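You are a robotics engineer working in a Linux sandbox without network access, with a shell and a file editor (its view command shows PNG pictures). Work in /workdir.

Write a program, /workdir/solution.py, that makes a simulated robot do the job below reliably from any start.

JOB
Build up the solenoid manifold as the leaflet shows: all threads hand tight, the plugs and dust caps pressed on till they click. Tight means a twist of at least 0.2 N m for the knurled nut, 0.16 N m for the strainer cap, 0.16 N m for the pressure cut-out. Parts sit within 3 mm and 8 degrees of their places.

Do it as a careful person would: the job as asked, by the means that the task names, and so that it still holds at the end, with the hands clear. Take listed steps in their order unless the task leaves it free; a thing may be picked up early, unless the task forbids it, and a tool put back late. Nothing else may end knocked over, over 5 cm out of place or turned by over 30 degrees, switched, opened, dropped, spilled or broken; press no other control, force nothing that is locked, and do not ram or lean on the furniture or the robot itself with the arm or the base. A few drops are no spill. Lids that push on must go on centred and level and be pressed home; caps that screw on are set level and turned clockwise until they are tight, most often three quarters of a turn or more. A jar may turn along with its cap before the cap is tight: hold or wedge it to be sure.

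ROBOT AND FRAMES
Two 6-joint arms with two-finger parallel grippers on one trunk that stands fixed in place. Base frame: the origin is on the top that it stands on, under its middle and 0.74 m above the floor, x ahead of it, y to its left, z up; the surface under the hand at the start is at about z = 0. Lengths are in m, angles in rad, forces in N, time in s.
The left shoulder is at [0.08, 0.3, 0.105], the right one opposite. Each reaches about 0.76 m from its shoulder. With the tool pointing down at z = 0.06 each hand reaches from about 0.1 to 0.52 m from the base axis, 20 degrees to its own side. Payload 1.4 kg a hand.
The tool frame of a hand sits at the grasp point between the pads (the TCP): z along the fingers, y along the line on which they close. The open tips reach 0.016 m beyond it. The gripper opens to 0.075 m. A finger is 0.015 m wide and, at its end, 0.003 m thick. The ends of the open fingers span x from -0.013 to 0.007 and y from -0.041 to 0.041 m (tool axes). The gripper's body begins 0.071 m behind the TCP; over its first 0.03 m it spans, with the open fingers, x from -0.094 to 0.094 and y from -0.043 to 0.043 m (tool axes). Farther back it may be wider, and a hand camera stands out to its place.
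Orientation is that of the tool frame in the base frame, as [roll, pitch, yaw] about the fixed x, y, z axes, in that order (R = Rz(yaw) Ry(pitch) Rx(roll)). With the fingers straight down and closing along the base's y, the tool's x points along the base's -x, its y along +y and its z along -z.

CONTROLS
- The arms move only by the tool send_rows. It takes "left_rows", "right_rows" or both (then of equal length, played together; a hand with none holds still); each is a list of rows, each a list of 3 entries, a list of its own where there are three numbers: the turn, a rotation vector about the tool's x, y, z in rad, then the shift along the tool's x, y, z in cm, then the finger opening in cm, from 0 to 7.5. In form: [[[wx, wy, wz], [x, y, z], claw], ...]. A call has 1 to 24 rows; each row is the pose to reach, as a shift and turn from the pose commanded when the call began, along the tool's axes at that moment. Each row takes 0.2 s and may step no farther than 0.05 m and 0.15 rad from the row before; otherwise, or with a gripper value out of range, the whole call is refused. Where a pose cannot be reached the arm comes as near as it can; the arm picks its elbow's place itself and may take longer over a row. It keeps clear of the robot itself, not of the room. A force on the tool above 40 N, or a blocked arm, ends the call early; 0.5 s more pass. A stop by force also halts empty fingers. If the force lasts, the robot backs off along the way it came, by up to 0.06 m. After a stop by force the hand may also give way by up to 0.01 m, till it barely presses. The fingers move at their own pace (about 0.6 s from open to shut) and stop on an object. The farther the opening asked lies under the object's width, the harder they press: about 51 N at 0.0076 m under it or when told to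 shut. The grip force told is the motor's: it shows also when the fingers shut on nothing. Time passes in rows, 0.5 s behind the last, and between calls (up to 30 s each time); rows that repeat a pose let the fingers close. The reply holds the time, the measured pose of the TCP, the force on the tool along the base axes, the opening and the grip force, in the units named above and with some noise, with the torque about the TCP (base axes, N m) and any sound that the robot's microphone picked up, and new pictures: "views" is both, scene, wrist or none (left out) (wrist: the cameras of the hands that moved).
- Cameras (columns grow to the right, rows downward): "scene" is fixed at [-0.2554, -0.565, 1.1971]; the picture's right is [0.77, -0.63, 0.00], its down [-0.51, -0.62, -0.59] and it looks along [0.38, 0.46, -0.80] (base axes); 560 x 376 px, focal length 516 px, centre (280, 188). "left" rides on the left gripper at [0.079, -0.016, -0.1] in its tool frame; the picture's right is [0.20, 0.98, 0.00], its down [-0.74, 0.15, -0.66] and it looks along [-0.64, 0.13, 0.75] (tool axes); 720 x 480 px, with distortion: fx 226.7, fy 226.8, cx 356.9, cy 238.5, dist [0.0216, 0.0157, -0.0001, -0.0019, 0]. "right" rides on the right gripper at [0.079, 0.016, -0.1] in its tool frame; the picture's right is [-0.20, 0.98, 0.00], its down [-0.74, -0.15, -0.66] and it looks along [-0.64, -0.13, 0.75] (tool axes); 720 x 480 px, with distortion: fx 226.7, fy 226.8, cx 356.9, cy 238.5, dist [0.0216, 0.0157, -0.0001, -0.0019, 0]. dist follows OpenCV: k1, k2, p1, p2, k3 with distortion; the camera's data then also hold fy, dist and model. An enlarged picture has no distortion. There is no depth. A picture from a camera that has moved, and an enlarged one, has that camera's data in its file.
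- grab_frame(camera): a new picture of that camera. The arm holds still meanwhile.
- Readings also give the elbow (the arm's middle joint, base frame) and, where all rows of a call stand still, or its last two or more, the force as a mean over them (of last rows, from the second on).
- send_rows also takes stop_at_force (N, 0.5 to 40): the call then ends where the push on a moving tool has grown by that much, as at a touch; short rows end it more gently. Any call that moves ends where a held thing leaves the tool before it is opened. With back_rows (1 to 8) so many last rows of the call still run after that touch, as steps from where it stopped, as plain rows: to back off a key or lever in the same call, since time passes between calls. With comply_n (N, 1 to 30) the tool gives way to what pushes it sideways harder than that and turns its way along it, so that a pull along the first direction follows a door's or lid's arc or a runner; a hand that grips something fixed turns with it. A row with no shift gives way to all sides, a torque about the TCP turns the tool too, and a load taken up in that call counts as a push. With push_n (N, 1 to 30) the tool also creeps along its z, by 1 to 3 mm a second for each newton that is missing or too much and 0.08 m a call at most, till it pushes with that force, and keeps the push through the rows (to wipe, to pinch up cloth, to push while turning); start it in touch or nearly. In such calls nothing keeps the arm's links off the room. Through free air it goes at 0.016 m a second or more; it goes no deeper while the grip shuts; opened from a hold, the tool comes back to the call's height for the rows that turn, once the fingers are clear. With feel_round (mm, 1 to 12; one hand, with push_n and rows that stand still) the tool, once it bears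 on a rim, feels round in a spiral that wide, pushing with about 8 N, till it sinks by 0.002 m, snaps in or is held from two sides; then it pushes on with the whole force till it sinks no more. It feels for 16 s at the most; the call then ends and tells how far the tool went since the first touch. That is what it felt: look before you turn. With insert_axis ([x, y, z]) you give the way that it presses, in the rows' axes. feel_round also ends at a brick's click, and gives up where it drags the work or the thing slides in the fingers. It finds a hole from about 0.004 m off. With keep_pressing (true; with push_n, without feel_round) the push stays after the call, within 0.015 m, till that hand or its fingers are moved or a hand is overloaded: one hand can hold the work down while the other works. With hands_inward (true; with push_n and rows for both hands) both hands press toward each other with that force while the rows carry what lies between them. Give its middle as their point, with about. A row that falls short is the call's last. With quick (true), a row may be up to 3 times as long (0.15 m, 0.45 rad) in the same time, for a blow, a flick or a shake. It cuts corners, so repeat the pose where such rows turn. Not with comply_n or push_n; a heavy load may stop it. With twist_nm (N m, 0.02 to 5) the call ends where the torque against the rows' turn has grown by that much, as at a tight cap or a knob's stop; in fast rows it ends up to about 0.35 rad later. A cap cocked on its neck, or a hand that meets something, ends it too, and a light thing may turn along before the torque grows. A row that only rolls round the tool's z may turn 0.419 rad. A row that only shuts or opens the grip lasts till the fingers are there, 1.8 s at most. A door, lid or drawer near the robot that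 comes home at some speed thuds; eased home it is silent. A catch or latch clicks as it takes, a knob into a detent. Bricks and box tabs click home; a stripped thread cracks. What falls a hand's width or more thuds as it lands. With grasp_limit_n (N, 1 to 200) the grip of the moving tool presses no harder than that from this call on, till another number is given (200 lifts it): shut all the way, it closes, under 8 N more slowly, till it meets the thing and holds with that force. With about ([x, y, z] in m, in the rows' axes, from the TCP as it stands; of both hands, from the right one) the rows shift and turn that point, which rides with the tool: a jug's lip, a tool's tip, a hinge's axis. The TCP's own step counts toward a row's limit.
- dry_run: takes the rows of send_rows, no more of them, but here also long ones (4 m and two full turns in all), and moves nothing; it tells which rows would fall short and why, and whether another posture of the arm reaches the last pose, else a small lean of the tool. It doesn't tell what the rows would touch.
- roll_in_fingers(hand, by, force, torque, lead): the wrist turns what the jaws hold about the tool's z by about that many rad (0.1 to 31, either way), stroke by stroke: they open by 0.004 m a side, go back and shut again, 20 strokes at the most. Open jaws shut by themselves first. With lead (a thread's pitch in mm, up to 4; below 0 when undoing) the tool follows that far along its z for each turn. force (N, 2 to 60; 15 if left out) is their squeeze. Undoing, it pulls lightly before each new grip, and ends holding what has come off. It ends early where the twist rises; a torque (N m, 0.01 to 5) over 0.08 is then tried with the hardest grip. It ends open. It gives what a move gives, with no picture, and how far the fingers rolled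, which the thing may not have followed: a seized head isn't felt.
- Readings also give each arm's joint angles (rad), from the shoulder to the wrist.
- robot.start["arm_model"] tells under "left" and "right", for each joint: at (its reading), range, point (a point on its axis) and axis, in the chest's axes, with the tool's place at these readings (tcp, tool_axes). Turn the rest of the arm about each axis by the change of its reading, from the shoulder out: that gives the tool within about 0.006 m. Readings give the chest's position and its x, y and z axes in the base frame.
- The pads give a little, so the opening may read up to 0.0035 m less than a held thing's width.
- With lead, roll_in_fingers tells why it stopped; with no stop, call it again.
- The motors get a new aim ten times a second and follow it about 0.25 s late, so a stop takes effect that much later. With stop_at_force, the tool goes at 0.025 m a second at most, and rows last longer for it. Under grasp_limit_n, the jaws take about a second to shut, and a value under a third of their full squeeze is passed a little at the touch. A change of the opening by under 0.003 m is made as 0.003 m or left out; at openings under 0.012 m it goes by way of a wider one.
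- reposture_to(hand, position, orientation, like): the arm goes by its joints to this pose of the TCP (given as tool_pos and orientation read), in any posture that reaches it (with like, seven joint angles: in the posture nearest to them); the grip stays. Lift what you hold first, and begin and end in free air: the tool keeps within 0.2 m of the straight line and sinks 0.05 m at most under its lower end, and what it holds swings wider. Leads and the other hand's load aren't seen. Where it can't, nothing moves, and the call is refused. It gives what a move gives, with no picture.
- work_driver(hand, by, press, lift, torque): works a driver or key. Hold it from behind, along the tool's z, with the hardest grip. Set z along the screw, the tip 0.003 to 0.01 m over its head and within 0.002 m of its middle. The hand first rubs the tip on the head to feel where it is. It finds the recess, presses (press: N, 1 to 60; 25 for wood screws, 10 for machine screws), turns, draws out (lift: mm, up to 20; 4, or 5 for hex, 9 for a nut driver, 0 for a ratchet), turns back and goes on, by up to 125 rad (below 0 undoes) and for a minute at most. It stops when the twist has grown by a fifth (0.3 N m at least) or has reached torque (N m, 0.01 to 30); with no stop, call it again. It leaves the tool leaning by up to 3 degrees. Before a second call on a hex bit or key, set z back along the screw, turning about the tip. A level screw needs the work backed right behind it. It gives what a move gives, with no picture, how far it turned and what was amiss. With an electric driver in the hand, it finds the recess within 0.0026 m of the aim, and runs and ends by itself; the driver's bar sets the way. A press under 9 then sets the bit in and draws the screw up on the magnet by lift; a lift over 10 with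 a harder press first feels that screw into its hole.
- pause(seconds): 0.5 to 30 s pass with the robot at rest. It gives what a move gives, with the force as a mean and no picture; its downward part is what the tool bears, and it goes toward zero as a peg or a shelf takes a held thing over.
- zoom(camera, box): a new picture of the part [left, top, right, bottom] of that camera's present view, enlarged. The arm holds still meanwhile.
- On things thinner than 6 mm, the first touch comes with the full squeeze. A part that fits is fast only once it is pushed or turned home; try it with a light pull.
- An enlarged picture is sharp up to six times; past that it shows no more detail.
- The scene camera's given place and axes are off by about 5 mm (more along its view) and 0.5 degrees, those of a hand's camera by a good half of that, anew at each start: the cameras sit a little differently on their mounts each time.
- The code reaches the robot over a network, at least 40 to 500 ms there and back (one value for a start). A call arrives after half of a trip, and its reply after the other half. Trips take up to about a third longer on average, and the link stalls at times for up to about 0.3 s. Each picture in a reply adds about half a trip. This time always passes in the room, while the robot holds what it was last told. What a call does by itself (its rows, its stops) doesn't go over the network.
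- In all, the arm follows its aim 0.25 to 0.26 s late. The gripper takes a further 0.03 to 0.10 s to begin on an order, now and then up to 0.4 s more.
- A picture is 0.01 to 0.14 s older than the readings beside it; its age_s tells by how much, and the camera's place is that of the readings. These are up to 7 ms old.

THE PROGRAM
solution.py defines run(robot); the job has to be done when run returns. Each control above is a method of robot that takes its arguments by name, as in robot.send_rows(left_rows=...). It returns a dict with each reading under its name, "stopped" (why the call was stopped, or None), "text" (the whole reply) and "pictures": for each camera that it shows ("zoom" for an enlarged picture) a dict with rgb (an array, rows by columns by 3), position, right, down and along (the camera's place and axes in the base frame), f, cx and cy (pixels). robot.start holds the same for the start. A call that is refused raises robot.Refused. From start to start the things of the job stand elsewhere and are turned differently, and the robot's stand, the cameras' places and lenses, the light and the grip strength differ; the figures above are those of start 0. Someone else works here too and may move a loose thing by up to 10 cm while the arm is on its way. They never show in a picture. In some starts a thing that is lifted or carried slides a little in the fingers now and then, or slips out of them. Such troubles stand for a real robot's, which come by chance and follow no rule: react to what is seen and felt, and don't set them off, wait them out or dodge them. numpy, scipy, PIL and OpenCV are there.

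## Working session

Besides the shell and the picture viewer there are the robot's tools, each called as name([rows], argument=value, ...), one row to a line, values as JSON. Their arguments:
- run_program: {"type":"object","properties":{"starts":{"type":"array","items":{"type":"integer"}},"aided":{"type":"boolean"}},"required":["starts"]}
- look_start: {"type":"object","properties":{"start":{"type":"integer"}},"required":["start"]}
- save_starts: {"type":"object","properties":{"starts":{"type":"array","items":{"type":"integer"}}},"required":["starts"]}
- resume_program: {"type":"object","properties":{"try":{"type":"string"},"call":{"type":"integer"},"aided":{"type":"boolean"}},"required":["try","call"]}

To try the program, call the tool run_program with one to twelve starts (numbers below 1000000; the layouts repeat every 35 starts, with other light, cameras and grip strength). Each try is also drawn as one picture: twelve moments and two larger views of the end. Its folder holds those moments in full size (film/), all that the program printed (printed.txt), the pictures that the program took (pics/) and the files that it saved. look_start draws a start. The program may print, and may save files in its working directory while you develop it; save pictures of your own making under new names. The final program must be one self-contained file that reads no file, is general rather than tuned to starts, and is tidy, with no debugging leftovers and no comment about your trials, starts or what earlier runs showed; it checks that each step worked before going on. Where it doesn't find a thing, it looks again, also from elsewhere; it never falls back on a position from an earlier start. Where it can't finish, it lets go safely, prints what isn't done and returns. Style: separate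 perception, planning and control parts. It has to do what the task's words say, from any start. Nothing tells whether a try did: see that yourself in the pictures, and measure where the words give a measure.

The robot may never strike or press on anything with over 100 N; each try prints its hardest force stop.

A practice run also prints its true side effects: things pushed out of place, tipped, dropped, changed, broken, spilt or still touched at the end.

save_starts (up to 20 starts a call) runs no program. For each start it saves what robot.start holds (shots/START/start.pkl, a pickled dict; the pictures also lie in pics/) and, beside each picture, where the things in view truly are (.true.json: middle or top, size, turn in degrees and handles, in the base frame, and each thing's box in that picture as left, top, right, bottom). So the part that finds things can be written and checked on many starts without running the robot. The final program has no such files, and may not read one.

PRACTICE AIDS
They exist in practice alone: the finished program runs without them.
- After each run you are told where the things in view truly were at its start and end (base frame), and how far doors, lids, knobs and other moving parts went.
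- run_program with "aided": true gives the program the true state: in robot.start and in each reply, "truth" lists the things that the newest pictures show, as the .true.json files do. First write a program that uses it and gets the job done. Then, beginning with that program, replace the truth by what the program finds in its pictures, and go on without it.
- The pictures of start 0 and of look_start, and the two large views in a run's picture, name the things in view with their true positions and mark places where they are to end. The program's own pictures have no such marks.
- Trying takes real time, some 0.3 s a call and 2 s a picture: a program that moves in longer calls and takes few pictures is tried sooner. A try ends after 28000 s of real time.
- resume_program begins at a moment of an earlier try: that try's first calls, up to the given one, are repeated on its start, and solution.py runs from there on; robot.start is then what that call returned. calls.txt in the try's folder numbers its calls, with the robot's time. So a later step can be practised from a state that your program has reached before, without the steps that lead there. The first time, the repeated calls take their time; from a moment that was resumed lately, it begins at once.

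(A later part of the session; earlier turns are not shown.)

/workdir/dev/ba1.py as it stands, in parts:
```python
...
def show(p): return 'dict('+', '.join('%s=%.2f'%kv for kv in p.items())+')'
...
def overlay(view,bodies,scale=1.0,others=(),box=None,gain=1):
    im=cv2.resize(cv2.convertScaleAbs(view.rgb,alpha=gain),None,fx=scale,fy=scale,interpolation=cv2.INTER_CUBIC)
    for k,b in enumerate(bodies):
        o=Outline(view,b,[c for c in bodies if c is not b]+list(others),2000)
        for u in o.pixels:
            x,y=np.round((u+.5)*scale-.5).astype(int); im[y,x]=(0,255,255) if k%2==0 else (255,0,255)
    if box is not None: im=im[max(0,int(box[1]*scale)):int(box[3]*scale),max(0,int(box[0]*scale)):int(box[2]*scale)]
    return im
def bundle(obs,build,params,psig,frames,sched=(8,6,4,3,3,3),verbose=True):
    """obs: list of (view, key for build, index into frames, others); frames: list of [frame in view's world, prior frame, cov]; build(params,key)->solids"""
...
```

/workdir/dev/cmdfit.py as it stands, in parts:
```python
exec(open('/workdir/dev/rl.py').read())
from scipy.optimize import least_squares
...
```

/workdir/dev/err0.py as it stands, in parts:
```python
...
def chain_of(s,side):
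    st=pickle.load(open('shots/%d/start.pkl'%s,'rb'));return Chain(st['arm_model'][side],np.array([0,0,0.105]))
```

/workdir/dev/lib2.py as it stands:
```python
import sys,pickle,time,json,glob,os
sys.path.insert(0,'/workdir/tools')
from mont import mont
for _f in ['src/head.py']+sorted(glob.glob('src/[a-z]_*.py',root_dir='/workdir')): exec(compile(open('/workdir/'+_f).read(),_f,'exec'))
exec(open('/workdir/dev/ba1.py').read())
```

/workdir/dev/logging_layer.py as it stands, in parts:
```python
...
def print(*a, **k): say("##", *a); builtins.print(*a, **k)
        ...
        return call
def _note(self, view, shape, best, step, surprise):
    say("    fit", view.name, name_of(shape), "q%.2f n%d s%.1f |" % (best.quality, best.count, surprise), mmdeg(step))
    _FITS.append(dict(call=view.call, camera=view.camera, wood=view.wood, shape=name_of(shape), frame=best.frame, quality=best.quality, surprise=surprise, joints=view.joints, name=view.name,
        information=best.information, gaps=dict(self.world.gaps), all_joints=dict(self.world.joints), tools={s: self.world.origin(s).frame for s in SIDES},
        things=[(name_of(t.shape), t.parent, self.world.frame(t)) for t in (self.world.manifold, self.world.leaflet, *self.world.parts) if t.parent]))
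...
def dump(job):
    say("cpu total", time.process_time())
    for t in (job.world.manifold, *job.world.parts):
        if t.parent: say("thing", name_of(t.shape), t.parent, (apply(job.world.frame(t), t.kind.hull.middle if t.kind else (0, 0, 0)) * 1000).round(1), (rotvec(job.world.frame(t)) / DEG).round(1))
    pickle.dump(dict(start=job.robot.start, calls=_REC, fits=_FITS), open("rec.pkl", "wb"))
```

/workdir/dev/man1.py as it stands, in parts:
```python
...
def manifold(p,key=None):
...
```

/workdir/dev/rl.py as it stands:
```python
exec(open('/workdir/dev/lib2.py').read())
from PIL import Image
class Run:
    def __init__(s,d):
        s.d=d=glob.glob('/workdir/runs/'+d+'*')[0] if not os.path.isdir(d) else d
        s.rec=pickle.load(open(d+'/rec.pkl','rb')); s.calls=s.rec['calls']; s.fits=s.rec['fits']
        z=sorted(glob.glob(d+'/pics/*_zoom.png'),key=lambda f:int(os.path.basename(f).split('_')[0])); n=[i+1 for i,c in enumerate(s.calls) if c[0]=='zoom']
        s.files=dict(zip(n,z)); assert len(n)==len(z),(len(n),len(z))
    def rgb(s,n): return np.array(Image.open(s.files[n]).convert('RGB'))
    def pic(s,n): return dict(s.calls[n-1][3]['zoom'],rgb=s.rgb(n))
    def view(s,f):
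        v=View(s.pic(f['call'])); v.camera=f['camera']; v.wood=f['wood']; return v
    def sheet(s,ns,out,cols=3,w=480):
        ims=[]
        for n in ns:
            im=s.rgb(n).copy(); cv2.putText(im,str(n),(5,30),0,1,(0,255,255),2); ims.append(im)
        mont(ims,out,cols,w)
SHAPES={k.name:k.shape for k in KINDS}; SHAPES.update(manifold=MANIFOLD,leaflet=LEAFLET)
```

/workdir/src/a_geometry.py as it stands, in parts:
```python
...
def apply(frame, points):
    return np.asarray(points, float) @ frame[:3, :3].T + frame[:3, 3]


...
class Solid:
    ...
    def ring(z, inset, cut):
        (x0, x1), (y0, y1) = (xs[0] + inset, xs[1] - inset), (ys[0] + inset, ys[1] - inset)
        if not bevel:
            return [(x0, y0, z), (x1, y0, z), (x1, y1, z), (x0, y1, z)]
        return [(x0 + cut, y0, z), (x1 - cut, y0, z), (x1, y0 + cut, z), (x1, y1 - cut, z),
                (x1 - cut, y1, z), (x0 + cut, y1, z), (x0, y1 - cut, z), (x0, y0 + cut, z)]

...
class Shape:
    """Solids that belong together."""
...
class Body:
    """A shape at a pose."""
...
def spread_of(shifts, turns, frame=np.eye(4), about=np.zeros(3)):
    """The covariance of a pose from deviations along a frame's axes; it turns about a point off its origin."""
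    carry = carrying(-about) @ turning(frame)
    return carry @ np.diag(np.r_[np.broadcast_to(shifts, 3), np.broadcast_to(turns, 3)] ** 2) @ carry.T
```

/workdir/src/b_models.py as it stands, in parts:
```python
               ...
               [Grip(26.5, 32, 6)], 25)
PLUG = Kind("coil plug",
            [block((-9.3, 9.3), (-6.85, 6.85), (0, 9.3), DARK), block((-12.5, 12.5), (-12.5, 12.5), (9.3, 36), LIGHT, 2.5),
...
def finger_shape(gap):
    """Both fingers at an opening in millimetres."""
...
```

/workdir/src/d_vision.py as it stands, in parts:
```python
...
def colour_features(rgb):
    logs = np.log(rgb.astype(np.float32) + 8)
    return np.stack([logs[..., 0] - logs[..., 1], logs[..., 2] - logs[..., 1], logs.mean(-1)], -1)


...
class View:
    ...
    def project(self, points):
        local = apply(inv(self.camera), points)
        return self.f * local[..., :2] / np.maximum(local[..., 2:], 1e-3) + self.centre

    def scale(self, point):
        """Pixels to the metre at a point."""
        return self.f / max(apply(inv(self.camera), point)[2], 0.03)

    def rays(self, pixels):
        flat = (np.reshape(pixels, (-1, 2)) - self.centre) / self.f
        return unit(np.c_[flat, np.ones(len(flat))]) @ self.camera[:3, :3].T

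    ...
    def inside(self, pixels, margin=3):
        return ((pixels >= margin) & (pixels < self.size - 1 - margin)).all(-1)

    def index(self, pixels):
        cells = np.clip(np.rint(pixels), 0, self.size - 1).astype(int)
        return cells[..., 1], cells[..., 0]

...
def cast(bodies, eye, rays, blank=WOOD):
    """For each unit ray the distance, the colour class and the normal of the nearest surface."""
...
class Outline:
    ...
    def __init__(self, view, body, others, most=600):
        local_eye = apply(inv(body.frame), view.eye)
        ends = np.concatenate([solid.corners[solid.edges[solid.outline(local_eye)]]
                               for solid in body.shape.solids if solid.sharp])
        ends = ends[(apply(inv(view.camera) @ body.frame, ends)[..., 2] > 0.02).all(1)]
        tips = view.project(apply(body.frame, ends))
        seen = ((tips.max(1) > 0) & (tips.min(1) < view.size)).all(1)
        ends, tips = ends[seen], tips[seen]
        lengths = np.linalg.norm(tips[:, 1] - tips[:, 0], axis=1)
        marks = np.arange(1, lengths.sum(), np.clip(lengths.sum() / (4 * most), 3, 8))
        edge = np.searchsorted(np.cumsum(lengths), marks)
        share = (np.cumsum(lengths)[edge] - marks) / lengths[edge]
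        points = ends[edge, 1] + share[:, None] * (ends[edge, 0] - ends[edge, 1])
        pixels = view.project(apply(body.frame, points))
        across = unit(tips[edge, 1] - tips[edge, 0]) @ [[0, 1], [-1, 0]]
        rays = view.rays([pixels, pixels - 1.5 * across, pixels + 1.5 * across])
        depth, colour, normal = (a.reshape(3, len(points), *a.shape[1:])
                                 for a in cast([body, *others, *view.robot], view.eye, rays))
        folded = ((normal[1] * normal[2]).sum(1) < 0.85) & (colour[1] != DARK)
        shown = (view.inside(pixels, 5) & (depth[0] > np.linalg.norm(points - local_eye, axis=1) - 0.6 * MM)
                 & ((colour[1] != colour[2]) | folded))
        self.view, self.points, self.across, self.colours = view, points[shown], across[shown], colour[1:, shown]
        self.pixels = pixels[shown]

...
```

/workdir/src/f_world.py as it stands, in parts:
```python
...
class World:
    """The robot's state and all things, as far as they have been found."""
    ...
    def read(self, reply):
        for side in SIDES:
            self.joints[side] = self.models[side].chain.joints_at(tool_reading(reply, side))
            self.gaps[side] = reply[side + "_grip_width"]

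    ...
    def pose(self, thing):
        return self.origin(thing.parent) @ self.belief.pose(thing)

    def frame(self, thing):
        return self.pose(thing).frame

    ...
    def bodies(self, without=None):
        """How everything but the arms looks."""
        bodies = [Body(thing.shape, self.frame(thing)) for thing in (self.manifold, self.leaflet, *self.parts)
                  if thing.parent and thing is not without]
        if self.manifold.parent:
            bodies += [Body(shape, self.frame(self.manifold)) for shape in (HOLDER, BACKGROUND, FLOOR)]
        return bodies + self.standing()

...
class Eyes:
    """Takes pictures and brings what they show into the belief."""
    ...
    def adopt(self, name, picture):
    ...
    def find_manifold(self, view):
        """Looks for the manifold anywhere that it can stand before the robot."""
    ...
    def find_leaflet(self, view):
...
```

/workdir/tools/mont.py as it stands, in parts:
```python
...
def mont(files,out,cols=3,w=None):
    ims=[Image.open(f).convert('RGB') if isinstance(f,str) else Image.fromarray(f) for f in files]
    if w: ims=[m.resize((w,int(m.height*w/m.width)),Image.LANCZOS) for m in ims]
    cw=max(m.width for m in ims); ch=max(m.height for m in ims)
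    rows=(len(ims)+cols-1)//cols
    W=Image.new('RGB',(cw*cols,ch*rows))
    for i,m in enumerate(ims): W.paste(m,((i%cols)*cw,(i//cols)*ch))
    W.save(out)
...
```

View /tmp/a.png

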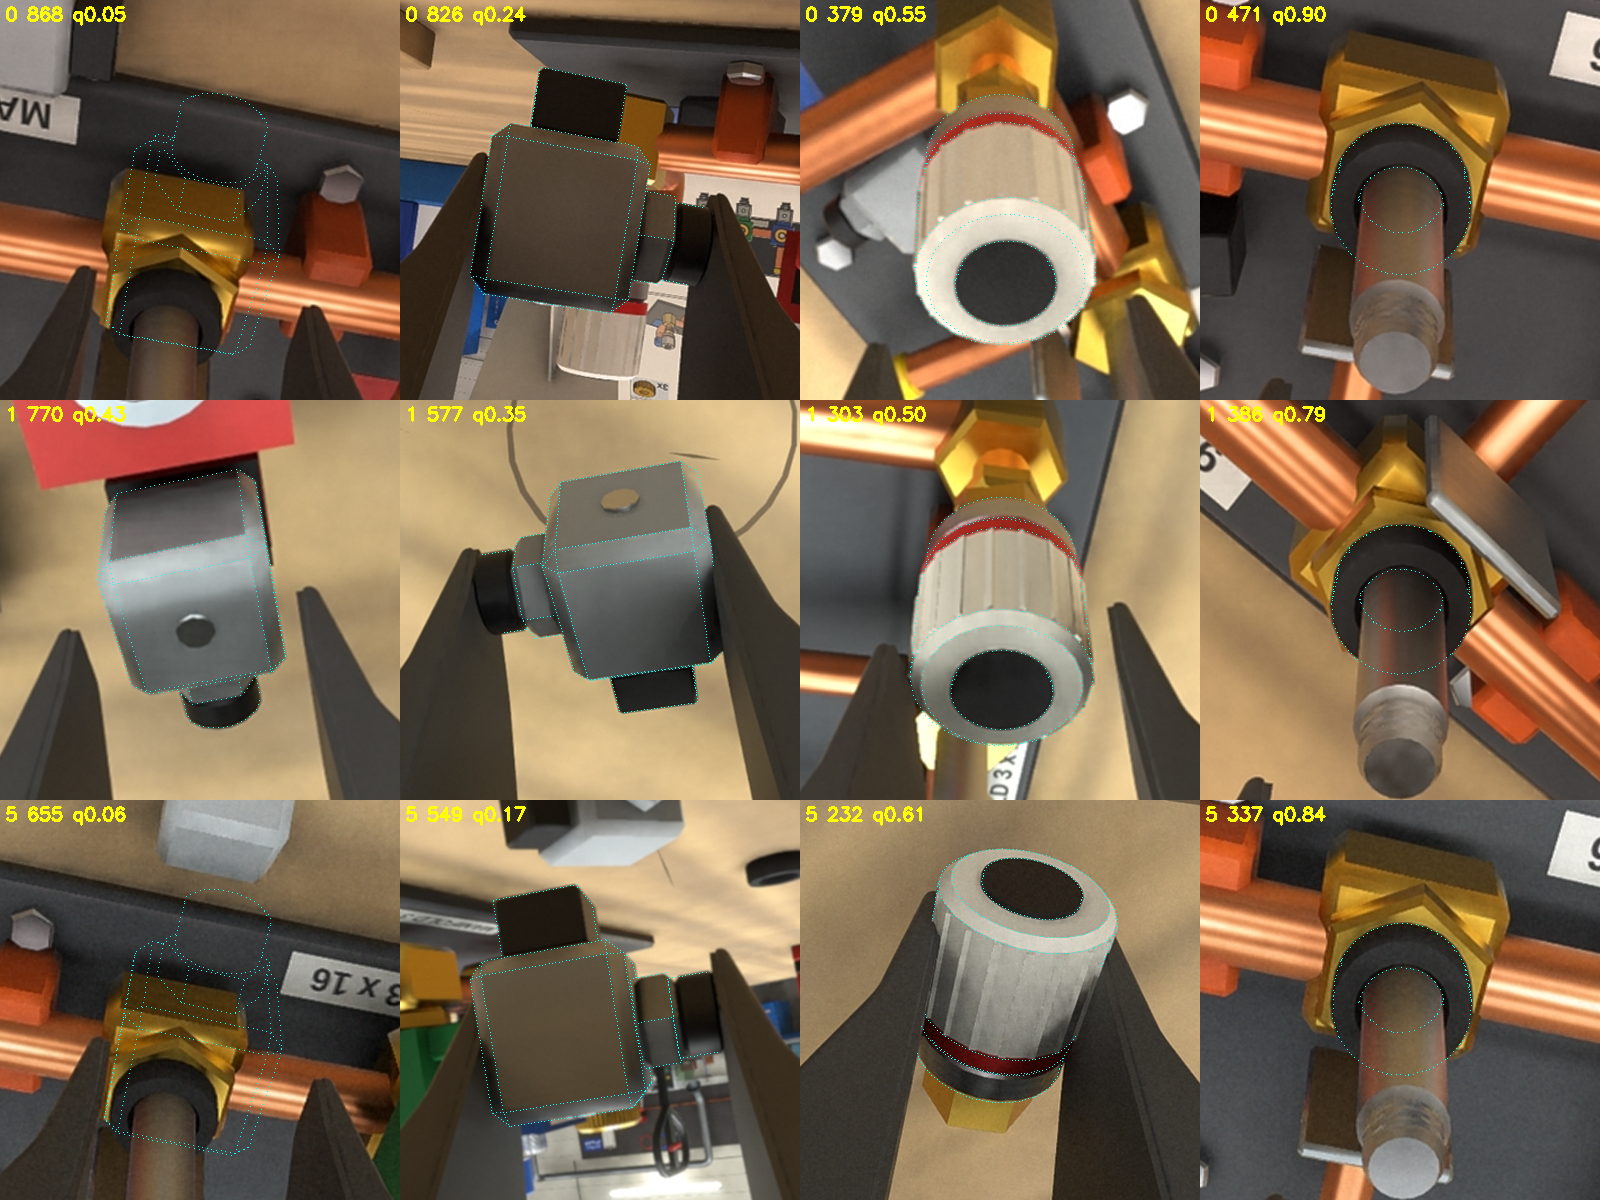

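```bash
cd /workdir; cat > dev/colours.py <<'P'
exec(open('/workdir/dev/rl.py').read())
import collections
rng=np.random.default_rng(0); S=[]
def gather(name):
    R=Run(name); last={}
    for f in R.fits: last[f['call'],f['shape']]=f
    for (call,shape),f in last.items():
        if shape in('fingers','leaflet') or f['surprise']>40: continue
        if f['quality']<(0.22 if shape=='coil plug' else 0.45): continue
        if shape=='manifold' and rng.random()>0.25: continue
        v=R.view(f); b=Body(SHAPES[shape],f['frame'])
        others=[Body(SHAPES[n],T) for n,p,T in f['things'] if not (n==shape and np.linalg.norm(T[:3,3]-f['frame'][:3,3])<0.02)]
        if f['name']!='scene': others+=[Body(finger_shape(round(f['gaps'][f['name']]/MM,1)),f['tools'][f['name']]),Body(PALM,f['tools'][f['name']])]
        elif shape=='manifold': continue
        c=v.project(b.middle); h=b.shape.radius*v.scale(b.middle); n=1500 if shape=='manifold' else 250
        px=c+rng.uniform(-h,h,(n,2)); px=px[v.inside(px)]
        if len(px)<10: continue
        e=max(2,0.8*MM*v.scale(b.middle)); ok=np.ones(len(px),bool)
        d0,c0,_=cast([b],v.eye,v.rays(px),-1); ok&=(c0>=0)&(c0!=ANY)
        for dd in ((e,0),(-e,0),(0,e),(0,-e)):
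            d,cc,_=cast([b],v.eye,v.rays(px+dd),-1); do=cast(others,v.eye,v.rays(px+dd))[0]; ok&=(cc==c0)&(do>d)
        ft=colour_features(v.tone[v.index(px[ok])])-v.wood
        held=any(n==shape and p in SIDES for n,p,T in f['things'])
        for a,k in zip(ft,c0[ok]): S.append((name,f['name']=='scene',held,shape,k,*a))
for name in sys.argv[1:]: gather(name)
pickle.dump(S,open('/tmp/col.pkl','wb')); print(len(S))
P
ls runs/01[2-4]*/rec.pkl; python3 dev/colours.py 015_start0 015_start1 015_start5 2>&1 | tail -3
cat > /tmp/p.py <<'P'
import pickle,numpy as np,collections
S=pickle.load(open('/tmp/col.pkl','rb')); N='WOOD DARK LIGHT STEEL BRASS COPPER RED GREEN BLUE'.split()
G=collections.defaultdict(list)
for s in S: G[s[4],s[3],'scene' if s[1] else 'held' if s[2] else 'wrist'].append(s[5:])
for k in sorted(G):
    a=np.array(G[k])
    if len(a)>30: print('%-7s %-17s %-6s %5d'%(N[k[0]],k[1],k[2],len(a)),' | '.join(' '.join('%5.2f'%x for x in np.percentile(a[:,i],[5,50,95])) for i in range(3)))
P
python3 /tmp/p.py
```

```text
runs/012_start0/rec.pkl
37019
DARK    blue coil         held      85 -0.18 -0.10  0.00 |  0.05  0.23  0.40 | -2.05 -1.66 -0.80
DARK    blue coil         wrist     77 -0.19 -0.13  0.01 |  0.06  0.29  0.57 | -2.25 -1.62 -0.72
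DARK    coil plug         held     454 -0.17 -0.09  0.02 |  0.02  0.23  0.31 | -2.32 -1.31 -1.05
DARK    coil plug         scene     76 -0.17 -0.12  0.05 | -0.07  0.24  0.32 | -2.10 -1.10 -0.74
DARK    coil plug         wrist    261 -0.17 -0.16  0.01 | -0.01  0.28  0.30 | -1.50 -0.97 -0.51
DARK    green coil        held      79 -0.37 -0.12 -0.00 | -0.24  0.11  0.28 | -2.46 -1.64 -1.04
DARK    manifold          wrist   3607 -0.19 -0.17 -0.11 |  0.25  0.30  0.32 | -1.19 -0.70 -0.49
DARK    mesh strainer     held     118 -0.18 -0.16 -0.14 |  0.26  0.29  0.32 | -1.93 -1.75 -1.66
DARK    mesh strainer     wrist     66 -0.20 -0.18 -0.17 |  0.29  0.30  0.32 | -1.30 -1.17 -1.01
DARK    pressure cut-out  held     209 -0.18 -0.15 -0.01 |  0.12  0.29  0.31 | -2.10 -1.37 -0.54
DARK    pressure cut-out  wrist    100 -0.17 -0.14  0.01 |  0.03  0.27  0.30 | -1.58 -1.19 -0.81
DARK    red coil          held     116 -0.15 -0.00  0.65 | -0.00  0.21  0.30 | -2.07 -1.39 -0.97
DARK    red coil          wrist     32 -0.17 -0.05  0.27 |  0.05  0.27  0.32 | -2.11 -1.25 -0.69
DARK    seal ring         held    3112 -0.17 -0.13 -0.05 |  0.16  0.26  0.30 | -2.23 -1.63 -1.08
DARK    seal ring         scene    314 -0.16 -0.12 -0.03 |  0.14  0.23  0.29 | -1.91 -1.45 -0.86
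DARK    seal ring         wrist   1378 -0.17 -0.14 -0.08 |  0.19  0.27  0.30 | -1.58 -1.08 -0.87
LIGHT   blue coil         held      69 -0.23 -0.20 -0.02 |  0.04  0.30  0.33 | -1.31 -0.39  0.24
LIGHT   blue coil         wrist     57 -0.21 -0.19 -0.05 |  0.12  0.29  0.31 | -0.85 -0.01  0.43
LIGHT   coil plug         held    2402 -0.19 -0.17 -0.06 |  0.13  0.27  0.30 | -1.18 -0.51  0.09
LIGHT   coil plug         scene    373 -0.19 -0.18 -0.07 |  0.14  0.28  0.30 | -0.67  0.19  0.29
LIGHT   coil plug         wrist   1299 -0.19 -0.18 -0.09 |  0.17  0.28  0.30 | -0.57  0.13  0.30
LIGHT   green coil        held      37 -0.19 -0.12 -0.09 |  0.12  0.17  0.28 | -1.09 -0.10  0.14
LIGHT   manifold          wrist    228 -0.17 -0.16 -0.14 |  0.23  0.25  0.27 | -0.52  0.12  0.43
LIGHT   pressure cut-out  held     937 -0.17 -0.12 -0.06 |  0.12  0.21  0.27 | -0.54  0.02  0.37
LIGHT   pressure cut-out  scene    115 -0.20 -0.14 -0.09 |  0.16  0.24  0.27 | -0.09  0.40  0.48
LIGHT   pressure cut-out  wrist    534 -0.18 -0.14 -0.05 |  0.11  0.22  0.30 | -0.15  0.31  0.49
LIGHT   red coil          held      58 -0.20 -0.13 -0.04 |  0.15  0.25  0.31 | -1.20 -0.76  0.02
LIGHT   red coil          wrist     32 -0.24 -0.21 -0.15 |  0.24  0.31  0.33 | -0.29 -0.01  0.42
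STEEL   manifold          wrist    812 -0.18  0.01  0.11 | -0.23  0.05  0.30 | -1.15 -0.46  0.29
STEEL   mesh strainer     held     371 -0.15  0.00  0.09 | -0.13  0.04  0.27 | -1.39 -0.64 -0.36
STEEL   mesh strainer     scene     86 -0.03  0.01  0.07 | -0.05  0.02  0.12 | -1.01 -0.68 -0.41
STEEL   mesh strainer     wrist    143 -0.18  0.00  0.06 | -0.15  0.01  0.30 | -1.18 -0.47  0.29
STEEL   pressure cut-out  held      54 -0.15  0.02  0.15 | -0.03  0.03  0.27 | -1.03 -0.43 -0.24
BRASS   knurled nut       held    4094  0.04  0.11  0.35 | -1.00 -0.66 -0.47 | -1.88 -1.03 -0.30
BRASS   knurled nut       scene    300 -0.13  0.02  0.26 | -1.01 -0.49 -0.12 | -0.88 -0.07  0.24
BRASS   knurled nut       wrist   1274  0.03  0.08  0.25 | -0.86 -0.62 -0.47 | -1.60 -0.71 -0.13
BRASS   manifold          wrist   1155 -0.05  0.14  0.40 | -1.13 -0.62 -0.14 | -1.42 -0.77 -0.03
BRASS   strainer cap      held    2815  0.04  0.10  0.35 | -1.00 -0.69 -0.51 | -1.80 -0.90 -0.24
BRASS   strainer cap      scene    380  0.04  0.09  0.29 | -1.19 -0.62 -0.48 | -1.10 -0.40 -0.12
BRASS   strainer cap      wrist   1081  0.03  0.08  0.35 | -0.87 -0.61 -0.54 | -1.42 -0.59 -0.00
COPPER  manifold          wrist   1069 -0.05  0.38  0.65 | -0.48 -0.18  0.08 | -1.20 -0.54  0.25
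RED     manifold          wrist     50  0.65  0.88  0.96 |  0.22  0.25  0.26 | -0.58 -0.44 -0.30
RED     red coil          held     445  0.63  1.09  1.25 |  0.06  0.14  0.25 | -1.61 -0.98 -0.72
RED     red coil          scene    100  0.70  0.95  1.15 | -0.09  0.03  0.25 | -1.56 -1.20 -0.31
RED     red coil          wrist    225  0.52  0.92  1.14 | -0.06  0.21  0.27 | -1.28 -0.83 -0.35
RED     red dust cap      held    1474  0.54  1.24  1.38 |  0.02  0.18  0.27 | -1.76 -1.27 -1.01
RED     red dust cap      scene    330  0.33  0.99  1.25 | -0.07  0.20  0.24 | -1.67 -0.62 -0.34
RED     red dust cap      wrist    907  0.88  1.23  1.33 |  0.01  0.21  0.25 | -1.24 -0.73 -0.46
GREEN   green coil        held     151 -1.25 -0.93 -0.34 | -0.45 -0.39  0.08 | -1.72 -1.10 -0.69
GREEN   green coil        scene    100 -1.16 -0.80 -0.23 | -0.44 -0.34 -0.17 | -1.54 -1.12 -0.29
GREEN   green coil        wrist     75 -1.34 -0.83 -0.52 | -0.51 -0.34 -0.09 | -1.73 -1.16 -0.30
BLUE    blue coil         held     287 -0.76 -0.55 -0.23 |  0.57  0.79  0.89 | -1.42 -0.81 -0.36
BLUE    blue coil         scene    145 -0.67 -0.49 -0.24 |  0.61  0.76  0.89 | -1.53 -0.96 -0.28
BLUE    blue coil         wrist    253 -0.75 -0.51 -0.27 |  0.59  0.78  0.91 | -1.52 -0.60 -0.31
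BLUE    blue dust cap     held    1440 -0.83 -0.66 -0.40 |  0.72  0.89  0.96 | -1.41 -0.99 -0.64
BLUE    blue dust cap     scene    260 -0.69 -0.63 -0.41 |  0.72  0.80  0.88 | -0.98 -0.19 -0.12
BLUE    blue dust cap     wrist    608 -0.87 -0.69 -0.44 |  0.79  0.90  0.97 | -0.87 -0.59 -0.31
BLUE    manifold          wrist     80 -0.62 -0.52  0.37 |  0.53  0.82  0.89 | -0.60 -0.38 -0.21
```

```bash
cd /workdir; for s in 0 1 5; do grep -n -B9 "held thing left" runs/015_start$s/log.txt | grep -v -E "miss|trouble" | cut -c1-150 | tail -9; echo; done; grep -n -B7 "not where it was" runs/015_start[05]/log.txt | grep -E "==|cand|fit|##" | cut -c1-170
```

```text
1291-[475 863s] send l 5  gap 56.3 g 0.0 F [0.2, 0.0, 1.1] T [0.03, 0.0, 0.0]  
1293-[476 865s] send l 4  gap 56.3 g 0.0 F [-0.8, -0.3, 0.0] T [0.03, -0.03, -0.01]  
1295-[477 866s] send l 2 {'grasp_limit_n': 30} gap 37.8 g 27.4 F [0.0, -0.2, 0.6] T [-0.02, 0.01, 0.01]  
1296-[478 868s] send l 5  gap 37.8 g 28.0 F [-1.6, -0.4, -5.1] T [-0.03, -0.05, 0.01]  
1298-  plan blue coil cpu 0.0 l(0.335 0.237) t0 o4 c0.8
1299-== fit_on blue coil
1300:[479 872s] send l 8  gap 0.0 g 39.2 F [1.2, 0.4, -0.5] T [-0.01, 0.0, 0.0] stopped in row 7 (left hand): the held thing left the tool; the comman

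824-[312 586s] send l 3  gap 41.4 g 0.0 F [0.0, 0.2, 0.1] T [0.01, 0.01, 0.01]  
826-[313 587s] send l 4  gap 41.4 g 0.1 F [0.0, -0.3, 1.6] T [0.02, 0.06, 0.04]  
828-[314 589s] send l 3  gap 41.4 g 0.0 F [0.3, -0.4, 1.1] T [0.01, 0.03, 0.03]  
830-[315 590s] send l 3  gap 41.4 g 0.0 F [1.5, -0.5, 0.5] T [0.0, -0.02, -0.01]  
832:[316 591s] send l 2 {'grasp_limit_n': 200} gap 21.6 g 5.1 F [0.1, 0.0, 0.5] T [0.02, -0.02, -0.02] stopped in row 2 (left hand): the held thing le

810-== pick seal ring [250.2 360.3   0. ]
811-[297 499s] send l 4  gap 41.3 g 0.0 F [0.2, -1.1, 1.4] T [-0.02, 0.03, 0.02]  
813-[298 500s] send l 5  gap 41.3 g 0.1 F [0.2, 0.6, 1.5] T [-0.02, 0.0, -0.02]  
815-[299 502s] send l 4  gap 41.3 g 0.2 F [0.2, -0.9, 1.8] T [-0.01, 0.04, 0.0]  
817-[300 503s] send l 3  gap 41.3 g 0.0 F [0.1, 0.1, 0.8] T [-0.03, -0.01, 0.0]  
819:[301 504s] send l 2 {'grasp_limit_n': 200} gap 21.3 g 5.0 F [0.9, -0.5, 0.8] T [0.01, 0.02, 0.03] stopped in row 1 (left hand): the held thing lef

runs/015_start0/log.txt-1306-== inspect green coil [247.  244.8  -0. ]
runs/015_start0/log.txt-1310-    cand [249. 261.] green coil up [ 0. -1.  0.] g-1502 q0.13 sh1.00
runs/015_start0/log.txt:1311:## trouble the green coil is not where it was
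runs/015_start5/log.txt-111-## missing ['red coil', 'knurled nut']
runs/015_start5/log.txt-113-== inspect mesh strainer [ 21.9 126.3  10.2]
runs/015_start5/log.txt-117-    cand [ 26. 103.] mesh strainer up [0. 0. 1.] g-394 q0.54 sh1.00
runs/015_start5/log.txt:118:## trouble the mesh strainer is not where it was
runs/015_start5/log.txt-1132-== inspect knurled nut [286.8 217.7  13.7]
runs/015_start5/log.txt-1136-    cand [294. 215.] knurled nut up [1. 0. 0.] g-341 q0.24 sh1.00
runs/015_start5/log.txt:1137:## trouble the knurled nut is not where it was
```

```bash
cd /workdir; for s in 0 1 5; do grep -A22 "torque grew" runs/015_start$s/log.txt | grep -E "send|TRUTH" | sed -E 's/(mesh strainer|seal ring|valve coil) \[[^;]*; //g; s/stopped in/ST/; s/\(.*//' | cut -c1-125 | head -24; echo; done; grep -c wiggled runs/015_start*/log.txt
```

```text
[212 381s] send l 24 {'twist_nm': 0.25} gap 35.2 g 25.1 F [-0.3, -0.6, 0.1] T [0.11, -0.14, -0.06] ST row 23 
    TRUTH strainer cap [0.346, 0.314, 0.092] -121.0 0 [0.078, 0.105]
[214 383s] send l 4  gap 35.2 g 25.4 F [-0.9, 0.3, 0.2] T [0.02, -0.33, 0.29]  
    TRUTH strainer cap [0.346, 0.314, 0.092] -123.0 0 [0.078, 0.105]
[216 385s] send l 1  gap 43.2 g 0.0 F [0.1, 0.6, 0.7] T [-0.07, 0.01, 0.03]  
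[217 391s] send l 24  gap 43.2 g 0.0 F [1.0, -0.1, 1.2] T [-0.03, 0.02, 0.01]  
[218 392s] send l 3  gap 43.2 g 0.2 F [2.3, 0.0, 0.1] T [-0.04, 0.0, -0.03]  
[219 393s] send l 2 {'grasp_limit_n': 25} gap 35.2 g 25.0 F [1.9, -0.4, 0.6] T [0.05, 0.2, -0.07]  
[220 395s] send l 24 {'twist_nm': 0.25} gap 35.4 g 25.4 F [-2.3, 0.8, -0.3] T [-0.07, -0.12, -0.33] ST row 3 
    TRUTH strainer cap [0.346, 0.314, 0.092] -126.0 0 [0.078, 0.105]
[222 397s] send l 4  gap 35.2 g 25.2 F [-2.6, -0.8, 0.3] T [0.1, 0.1, 0.29]  
    TRUTH strainer cap [0.346, 0.314, 0.092] -127.0 0 [0.078, 0.105]
[224 399s] send l 4  gap 35.2 g 25.4 F [-2.0, -1.6, 0.1] T [0.07, 0.24, 0.35]  
    TRUTH strainer cap [0.346, 0.314, 0.092] -128.0 0 [0.078, 0.105]
[226 401s] send l 4  gap 35.4 g 25.7 F [-2.0, 0.1, -0.3] T [-0.01, -0.02, 0.34]  
[365 673s] send r 23 {'twist_nm': 0.25} gap 27.0 g 26.1 F [-1.0, -0.5, -0.9] T [-0.02, -0.06, -0.31] ST row 7 
    TRUTH pressure cut-out [0.313, 0.02, 0.088] -116.0 0 [0.065, 0.111]
[367 675s] send r 4  gap 27.0 g 25.0 F [-0.4, -0.3, 0.2] T [-0.13, -0.03, 0.31]  
    TRUTH pressure cut-out [0.313, 0.02, 0.088] -117.0 0 [0.065, 0.111]
[369 677s] send r 4  gap 27.0 g 25.0 F [1.9, 2.0, 2.3] T [-0.04, -0.05, 0.37]  
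    TRUTH pressure cut-out [0.313, 0.02, 0.088] -121.0 0 [0.065, 0.111]
[371 679s] send r 4  gap 27.0 g 25.5 F [-0.6, -0.8, 0.5] T [-0.03, 0.13, 0.4]  

[137 264s] send l 23 {'twist_nm': 0.25} gap 35.0 g 25.7 F [3.3, 1.2, 1.4] T [0.01, -0.03, -0.31] ST row 3 
    TRUTH strainer cap [0.361, 0.243, 0.092] 61.0 0 [0.078, 0.105]
[139 266s] send l 4  gap 35.0 g 25.5 F [-1.4, -0.9, 0.0] T [0.06, 0.04, 0.22]  
    TRUTH strainer cap [0.361, 0.243, 0.092] 60.0 0 [0.078, 0.105]
[141 268s] send l 4  gap 35.3 g 25.9 F [-0.2, -1.0, 0.7] T [0.03, 0.13, 0.26]  
    TRUTH strainer cap [0.361, 0.243, 0.092] 59.0 0 [0.078, 0.105]
[143 270s] send l 4  gap 35.3 g 26.7 F [-1.4, -0.1, 0.0] T [-0.06, 0.01, 0.38]  
[278 534s] send r 23 {'twist_nm': 0.25} gap 26.9 g 25.9 F [0.8, -0.5, -0.3] T [0.08, -0.09, -0.02] ST row 22 
    TRUTH pressure cut-out [0.313, -0.049, 0.088] -137.0 0 [0.065, 0.111]
[280 536s] send r 4  gap 26.9 g 25.6 F [-2.2, -2.6, -0.4] T [0.38, -0.19, 0.26]  
    TRUTH pressure cut-out [0.313, -0.049, 0.088] -140.0 0 [0.065, 0.111]
[282 538s] send r 1  gap 33.0 g 0.2 F [-0.3, 0.2, 0.9] T [-0.03, -0.03, 0.03]  
[283 544s] send r 24  gap 33.0 g 0.1 F [0.0, 0.3, 1.4] T [-0.01, 0.0, -0.05]  
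[284 545s] send r 3  gap 33.0 g 0.0 F [1.2, 1.4, 0.0] T [-0.02, -0.03, -0.03]  
[285 546s] send r 3  gap 33.0 g 0.0 F [0.7, 1.0, 1.0] T [-0.01, 0.01, 0.0]  
[286 548s] send r 3  gap 33.0 g 0.1 F [-0.3, -0.9, -0.8] T [-0.01, -0.03, 0.0]  
[287 549s] send r 3  gap 33.0 g 0.0 F [0.3, -0.7, 0.1] T [0.0, 0.02, 0.04]  
[289 552s] send r 23 {'twist_nm': 0.25} gap 25.5 g 24.4 F [2.3, 3.1, 2.3] T [-0.01, -0.13, -0.13] ST row 3 
    TRUTH pressure cut-out [0.313, -0.049, 0.088] -144.0 0 [0.065, 0.111]
[291 554s] send r 4  gap 25.5 g 24.7 F [2.1, 0.6, 1.4] T [-0.08, 0.11, 0.49]  
    TRUTH pressure cut-out [0.313, -0.049, 0.088] -145.0 0 [0.065, 0.111]
[293 556s] send r 4  gap 26.0 g 27.1 F [-0.4, -2.5, 0.1] T [-0.06, 0.1, 0.5]  
    TRUTH pressure cut-out [0.313, -0.049, 0.088] -145.0 0 [0.065, 0.111]
[295 558s] send r 4  gap 26.6 g 27.0 F [-0.5, -0.3, -0.7] T [-0.18, 0.05, 0.49]  

[206 355s] send l 23 {'twist_nm': 0.25} gap 35.4 g 21.8 F [-0.1, 0.5, 0.6] T [0.04, 0.03, -0.23] ST row 5 
    TRUTH 
[208 357s] send l 4  gap 35.1 g 20.8 F [-2.0, -0.8, -0.3] T [-0.03, -0.02, 0.16]  
    TRUTH 
[210 358s] send l 4  gap 35.1 g 21.0 F [-0.1, -0.7, -0.5] T [-0.03, -0.04, 0.36]  
    TRUTH 
[212 360s] send l 4  gap 35.1 g 21.2 F [0.4, -0.8, -0.2] T [0.07, 0.21, 0.23]  

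runs/015_start0/log.txt:5
runs/015_start1/log.txt:7
runs/015_start5/log.txt:6
```

```bash
cd /workdir; cat > /tmp/c.py <<'P'
exec(open('/workdir/dev/rl.py').read())
class Rb: pass
for n in range(20):
    r=Rb(); r.start=pickle.load(open('shots/%d/start.pkl'%n,'rb')); w=World(r.start); e=Eyes(r,w)
    v=e.adopt('scene',r.start['pictures']['scene']); ok=e.find_manifold(v) and e.find_leaflet(v)
    px=np.random.default_rng(0).uniform(0,1,(40000,2))*v.size; out=[]
    if w.manifold.parent:
        B=[*w.bodies(),*v.robot]; d=cast(B,v.eye,v.rays(px))[0]
        for th,c in ((w.manifold,DARK),(w.leaflet,LIGHT),(w.manifold,BRASS),(w.manifold,COPPER)):
            if not th.parent: continue
            d1,c1,_=cast([Body(th.shape,w.frame(th))],v.eye,v.rays(px)); m=(c1==c)&(d1<=d)
            out.append(np.median(colour_features(v.tone[v.index(px[m])])-v.wood,0).round(2))
    print(n,ok,v.wood.round(2),*out)
P
python3 /tmp/c.py
cat > /tmp/r.py <<'P'
exec(open('/workdir/dev/rl.py').read())
obs=[];frames=[]
for name in ('015_start0','015_start1','015_start5'):
    R=Run(name); last={}
    for f in R.fits: last[f['call'],f['shape']]=f
    for f in last.values():
        if f['shape']!='seal ring' or f['name']=='scene' or f['quality']<0.6: continue
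        M=f['things'][0][2]; loc=apply(inv(M),f['frame'][:3,3]); v=R.view(f)
        fing=[Body(finger_shape(round(f['gaps'][f['name']]/MM,1)),f['tools'][f['name']])]
        held=any(n=='seal ring' and p in SIDES for n,p,T in f['things'])
        if held: continue
        if loc[2]>0.04:
            T=M@pose((round(loc[0]/0.072)*0.072,0,0.0481)); obs.append((v,0,len(frames),[Body(MANIFOLD,M)]+fing)); frames.append([T,T,spread_of([.4*MM,.4*MM,.2*MM],0.3*DEG)])
        else:
            T=f['frame'].copy(); obs.append((v,0,len(frames),fing)); frames.append([T,T,spread_of([3*MM,3*MM,1*MM],0.5*DEG)])
p=dict(ri=7.3,ro=11.6,h=7.5); print(len(obs),bundle(obs,ring,p,dict(ri=1,ro=1,h=1),frames),show(p))
ims=[]
for (v,_,i,o) in obs[::3][:8]:
    b=Body(Shape(ring(p)),frames[i][0]); c=v.project(b.middle); h=0.02*v.scale(b.middle); ims.append(cv2.resize(overlay(v,[b],400/(2*h),o,box=(c[0]-h,c[1]-h,c[0]+h,c[1]+h),gain=2),(400,400)))
mont(ims,'/tmp/a.png',4,400)
P
python3 /tmp/r.py
```

```text
0 True [ 0.18 -0.3   4.91] [-0.14  0.27 -0.76] [-0.14  0.21  0.32] [ 0.13 -0.43 -0.6 ] [ 0.28 -0.06 -0.49]
1 True [ 0.21 -0.3   5.03] [-0.1   0.22 -0.72] [-0.14  0.2   0.26] [ 0.14 -0.48 -0.66] [ 0.25 -0.09 -0.51]
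2 True [ 0.14 -0.26  4.91] [-0.16  0.29 -0.75] [-0.14  0.21  0.3 ] [ 0.09 -0.39 -0.47] [ 0.23 -0.08 -0.37]
3 False [ 0.16 -0.3   5.06] [-0.14  0.28 -0.87] [ 0.12 -0.46 -0.74] [ 0.27 -0.11 -0.63]
4 True [ 0.21 -0.36  4.85] [-0.13  0.27 -0.62] [-0.14  0.22  0.49] [ 0.08 -0.37 -0.41] [ 0.22 -0.05 -0.22]
5 True [ 0.13 -0.26  5.17] [-0.14  0.26 -0.72] [-0.13  0.21  0.28] [ 0.12 -0.44 -0.66] [ 0.27 -0.1  -0.53]
6 True [ 0.2  -0.33  4.94] [-0.11  0.24 -0.75] [-0.14  0.22  0.32] [ 0.14 -0.48 -0.62] [ 0.34 -0.1  -0.64]
7 True [ 0.21 -0.36  4.87] [-0.14  0.28 -0.85] [-0.14  0.23  0.33] [ 0.12 -0.42 -0.71] [ 0.31 -0.09 -0.51]
8 True [ 0.22 -0.37  5.04] [-0.13  0.27 -0.69] [-0.15  0.24  0.18] [ 0.08 -0.41 -0.5 ] [ 0.19  0.01 -0.55]
9 True [ 0.11 -0.27  5.12] [-0.15  0.27 -0.78] [-0.13  0.22  0.29] [ 0.12 -0.47 -0.66] [ 0.25 -0.09 -0.46]
10 True [ 0.21 -0.35  5.01] [-0.15  0.28 -0.65] [-0.13  0.22  0.29] [ 0.05 -0.38 -0.39] [ 0.22 -0.02 -0.35]
11 True [ 0.21 -0.32  4.89] [-0.14  0.28 -0.73] [-0.14  0.23  0.33] [ 0.07 -0.44 -0.45] [ 0.2   0.   -0.34]
12 True [ 0.23 -0.31  5.08] [-0.11  0.24 -0.61] [-0.14  0.2   0.33] [ 0.13 -0.39 -0.53] [ 0.23 -0.05 -0.36]
13 True [ 0.16 -0.29  5.  ] [-0.15  0.28 -0.78] [-0.14  0.22  0.27] [ 0.13 -0.43 -0.74] [ 0.33 -0.15 -0.68]
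14 True [ 0.14 -0.28  4.92] [-0.15  0.28 -0.78] [-0.14  0.22  0.28] [ 0.09 -0.4  -0.52] [ 0.28 -0.07 -0.6 ]
15 True [ 0.12 -0.24  5.12] [-0.12  0.24 -0.84] [-0.13  0.2   0.18] [ 0.11 -0.47 -0.64] [ 0.24 -0.07 -0.39]
16 True [ 0.22 -0.35  4.95] [-0.09  0.21 -0.84] [-0.14  0.23  0.23] [ 0.16 -0.43 -0.72] [ 0.29 -0.11 -0.54]
17 True [ 0.19 -0.33  5.06] [-0.12  0.26 -0.75] [-0.14  0.22  0.28] [ 0.11 -0.5  -0.64] [ 0.29 -0.12 -0.53]
18 True [ 0.18 -0.32  5.07] [-0.14  0.27 -0.83] [-0.14  0.22  0.27] [ 0.11 -0.43 -0.66] [ 0.3  -0.08 -0.61]
19 True [ 0.17 -0.29  5.01] [-0.13  0.27 -0.85] [-0.14  0.21  0.23] [ 0.16 -0.54 -0.77] [ 0.32 -0.12 -0.84]Traceback (most recent call last):
  File "/tmp/r.py", line 16, in <module>
    p=dict(ri=7.3,ro=11.6,h=7.5); print(len(obs),bundle(obs,ring,p,dict(ri=1,ro=1,h=1),frames),show(p))
                                                            ^^^^
NameError: name 'ring' is not defined. Did you mean: 'fing'?
```

View /tmp/a.png

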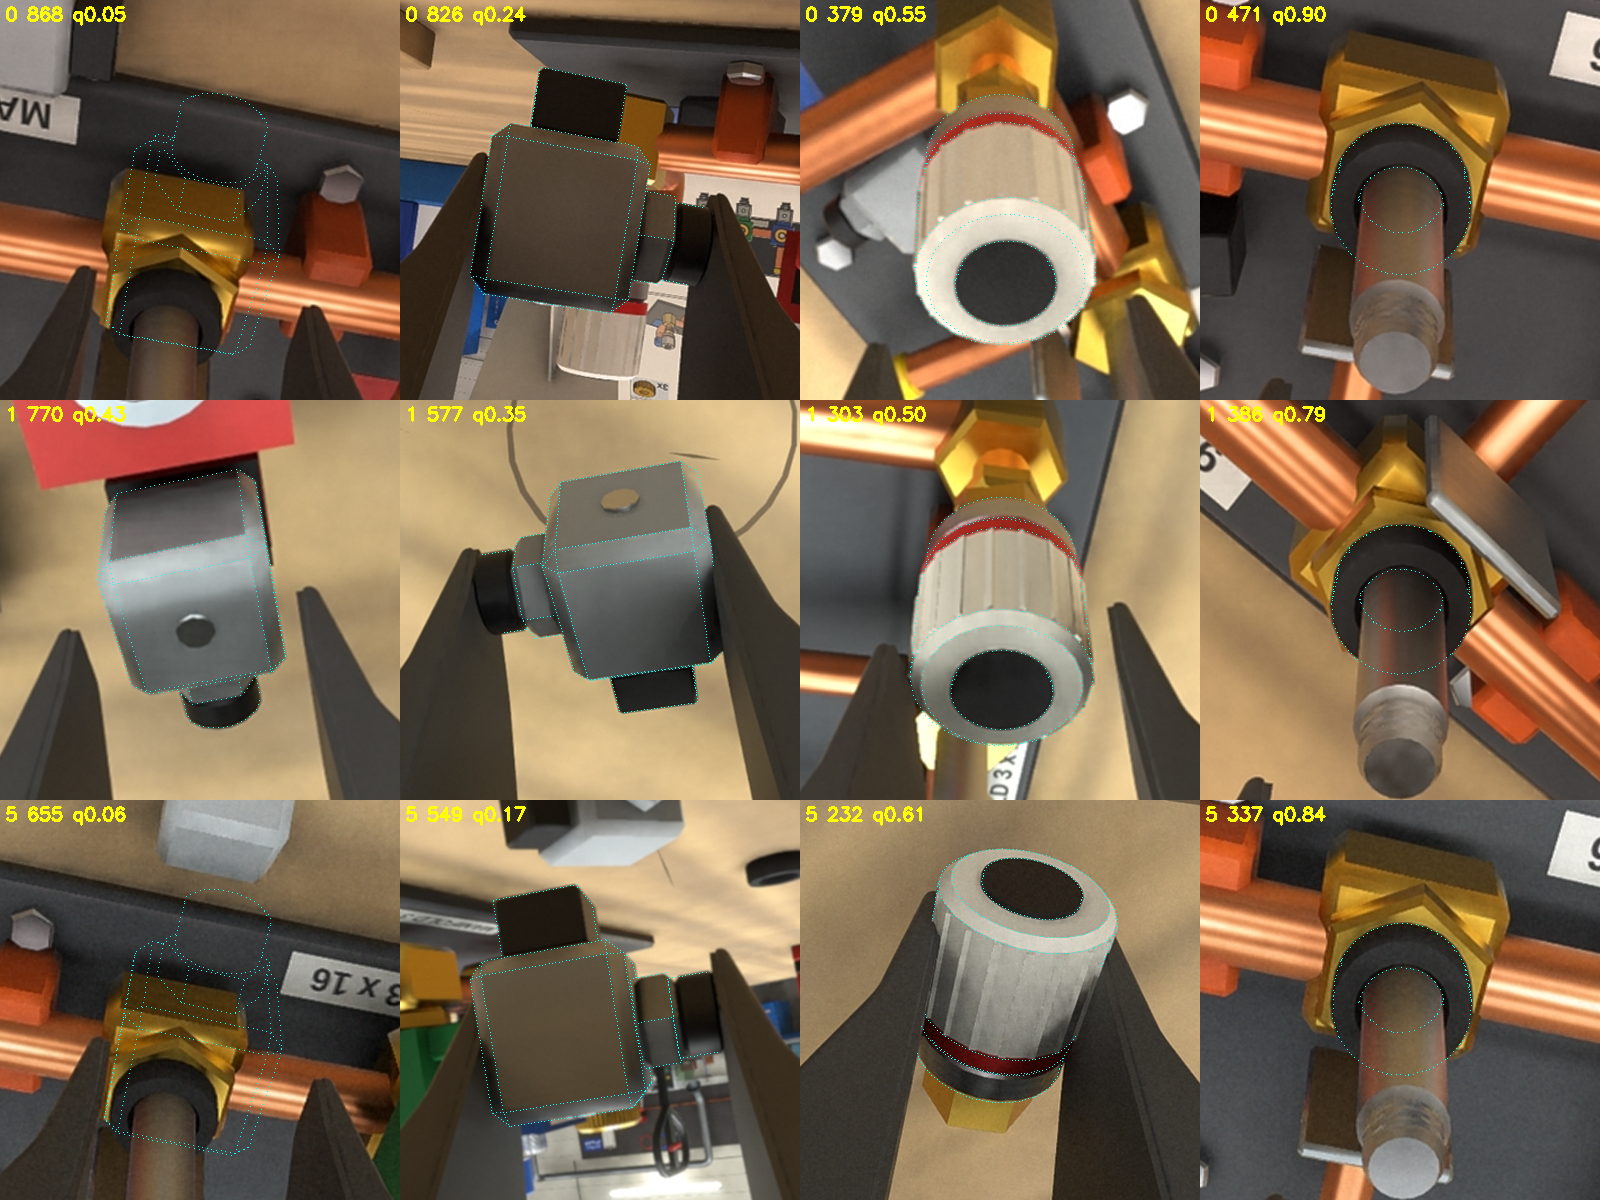

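```bash
cd /workdir; sed -i '1a exec(open("/workdir/dev/parts1.py").read())' /tmp/r.py; python3 /tmp/r.py
```

```text
reach 8 n 1622 inl 0.889 med 0.28
reach 6 n 1578 inl 0.91 med 0.25
reach 4 n 1560 inl 0.901 med 0.24
reach 3 n 1545 inl 0.891 med 0.25
reach 3 n 1543 inl 0.89 med 0.25
reach 3 n 1555 inl 0.878 med 0.25
9 {'ri': np.float64(0.04), 'ro': np.float64(0.03), 'h': np.float64(0.14)} dict(ri=7.24, ro=12.26, h=5.63)
```

View /tmp/a.png

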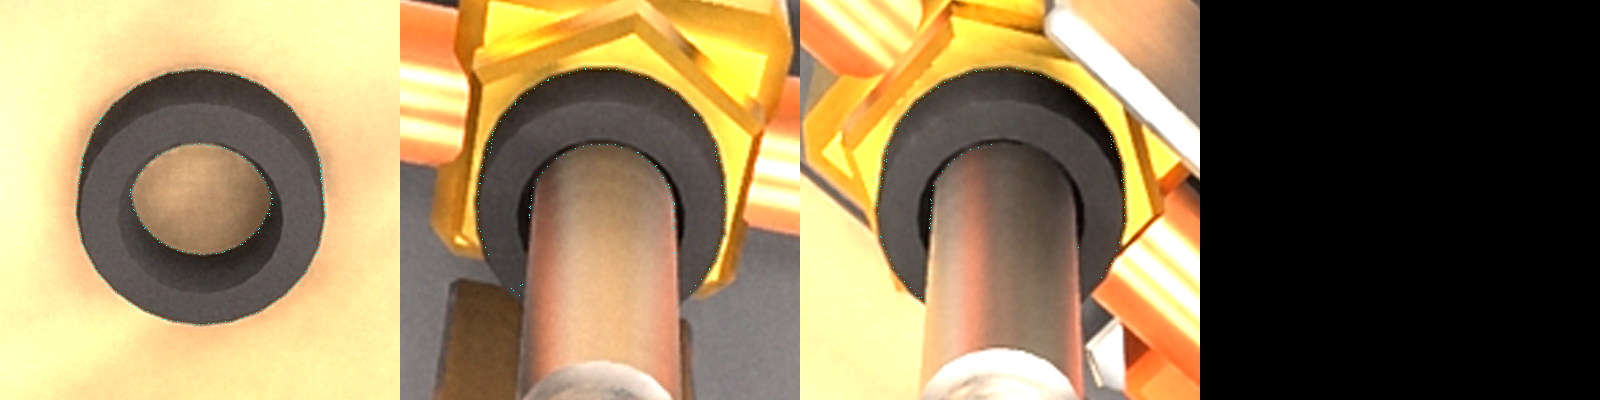

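```bash
cd /workdir; sed -i 's/ < 0.85) & (colour\[1\] != DARK)/ < 0.85)/' src/d_vision.py; sed -i 's/p=dict(ri=7.3,ro=11.6,h=7.5)/p=dict(ri=7.8,ro=12,h=8)/; s/if held: continue/if held: obs.append((v,0,len(frames),fing+[Body(MANIFOLD,M)])); frames.append([f["frame"],f["frame"],spread_of(4*MM,2*DEG)]); continue/; s/obs\[::3\]/obs[::4]/' /tmp/r.py; python3 /tmp/r.py
```

```text
reach 8 n 8516 inl 0.501 med 0.83
reach 6 n 8371 inl 0.54 med 0.72
reach 4 n 8467 inl 0.545 med 0.68
reach 3 n 8403 inl 0.544 med 0.69
reach 3 n 8445 inl 0.54 med 0.69
reach 3 n 8438 inl 0.543 med 0.7
34 {'ri': np.float64(0.02), 'ro': np.float64(0.02), 'h': np.float64(0.06)} dict(ri=7.95, ro=12.02, h=7.84)
```

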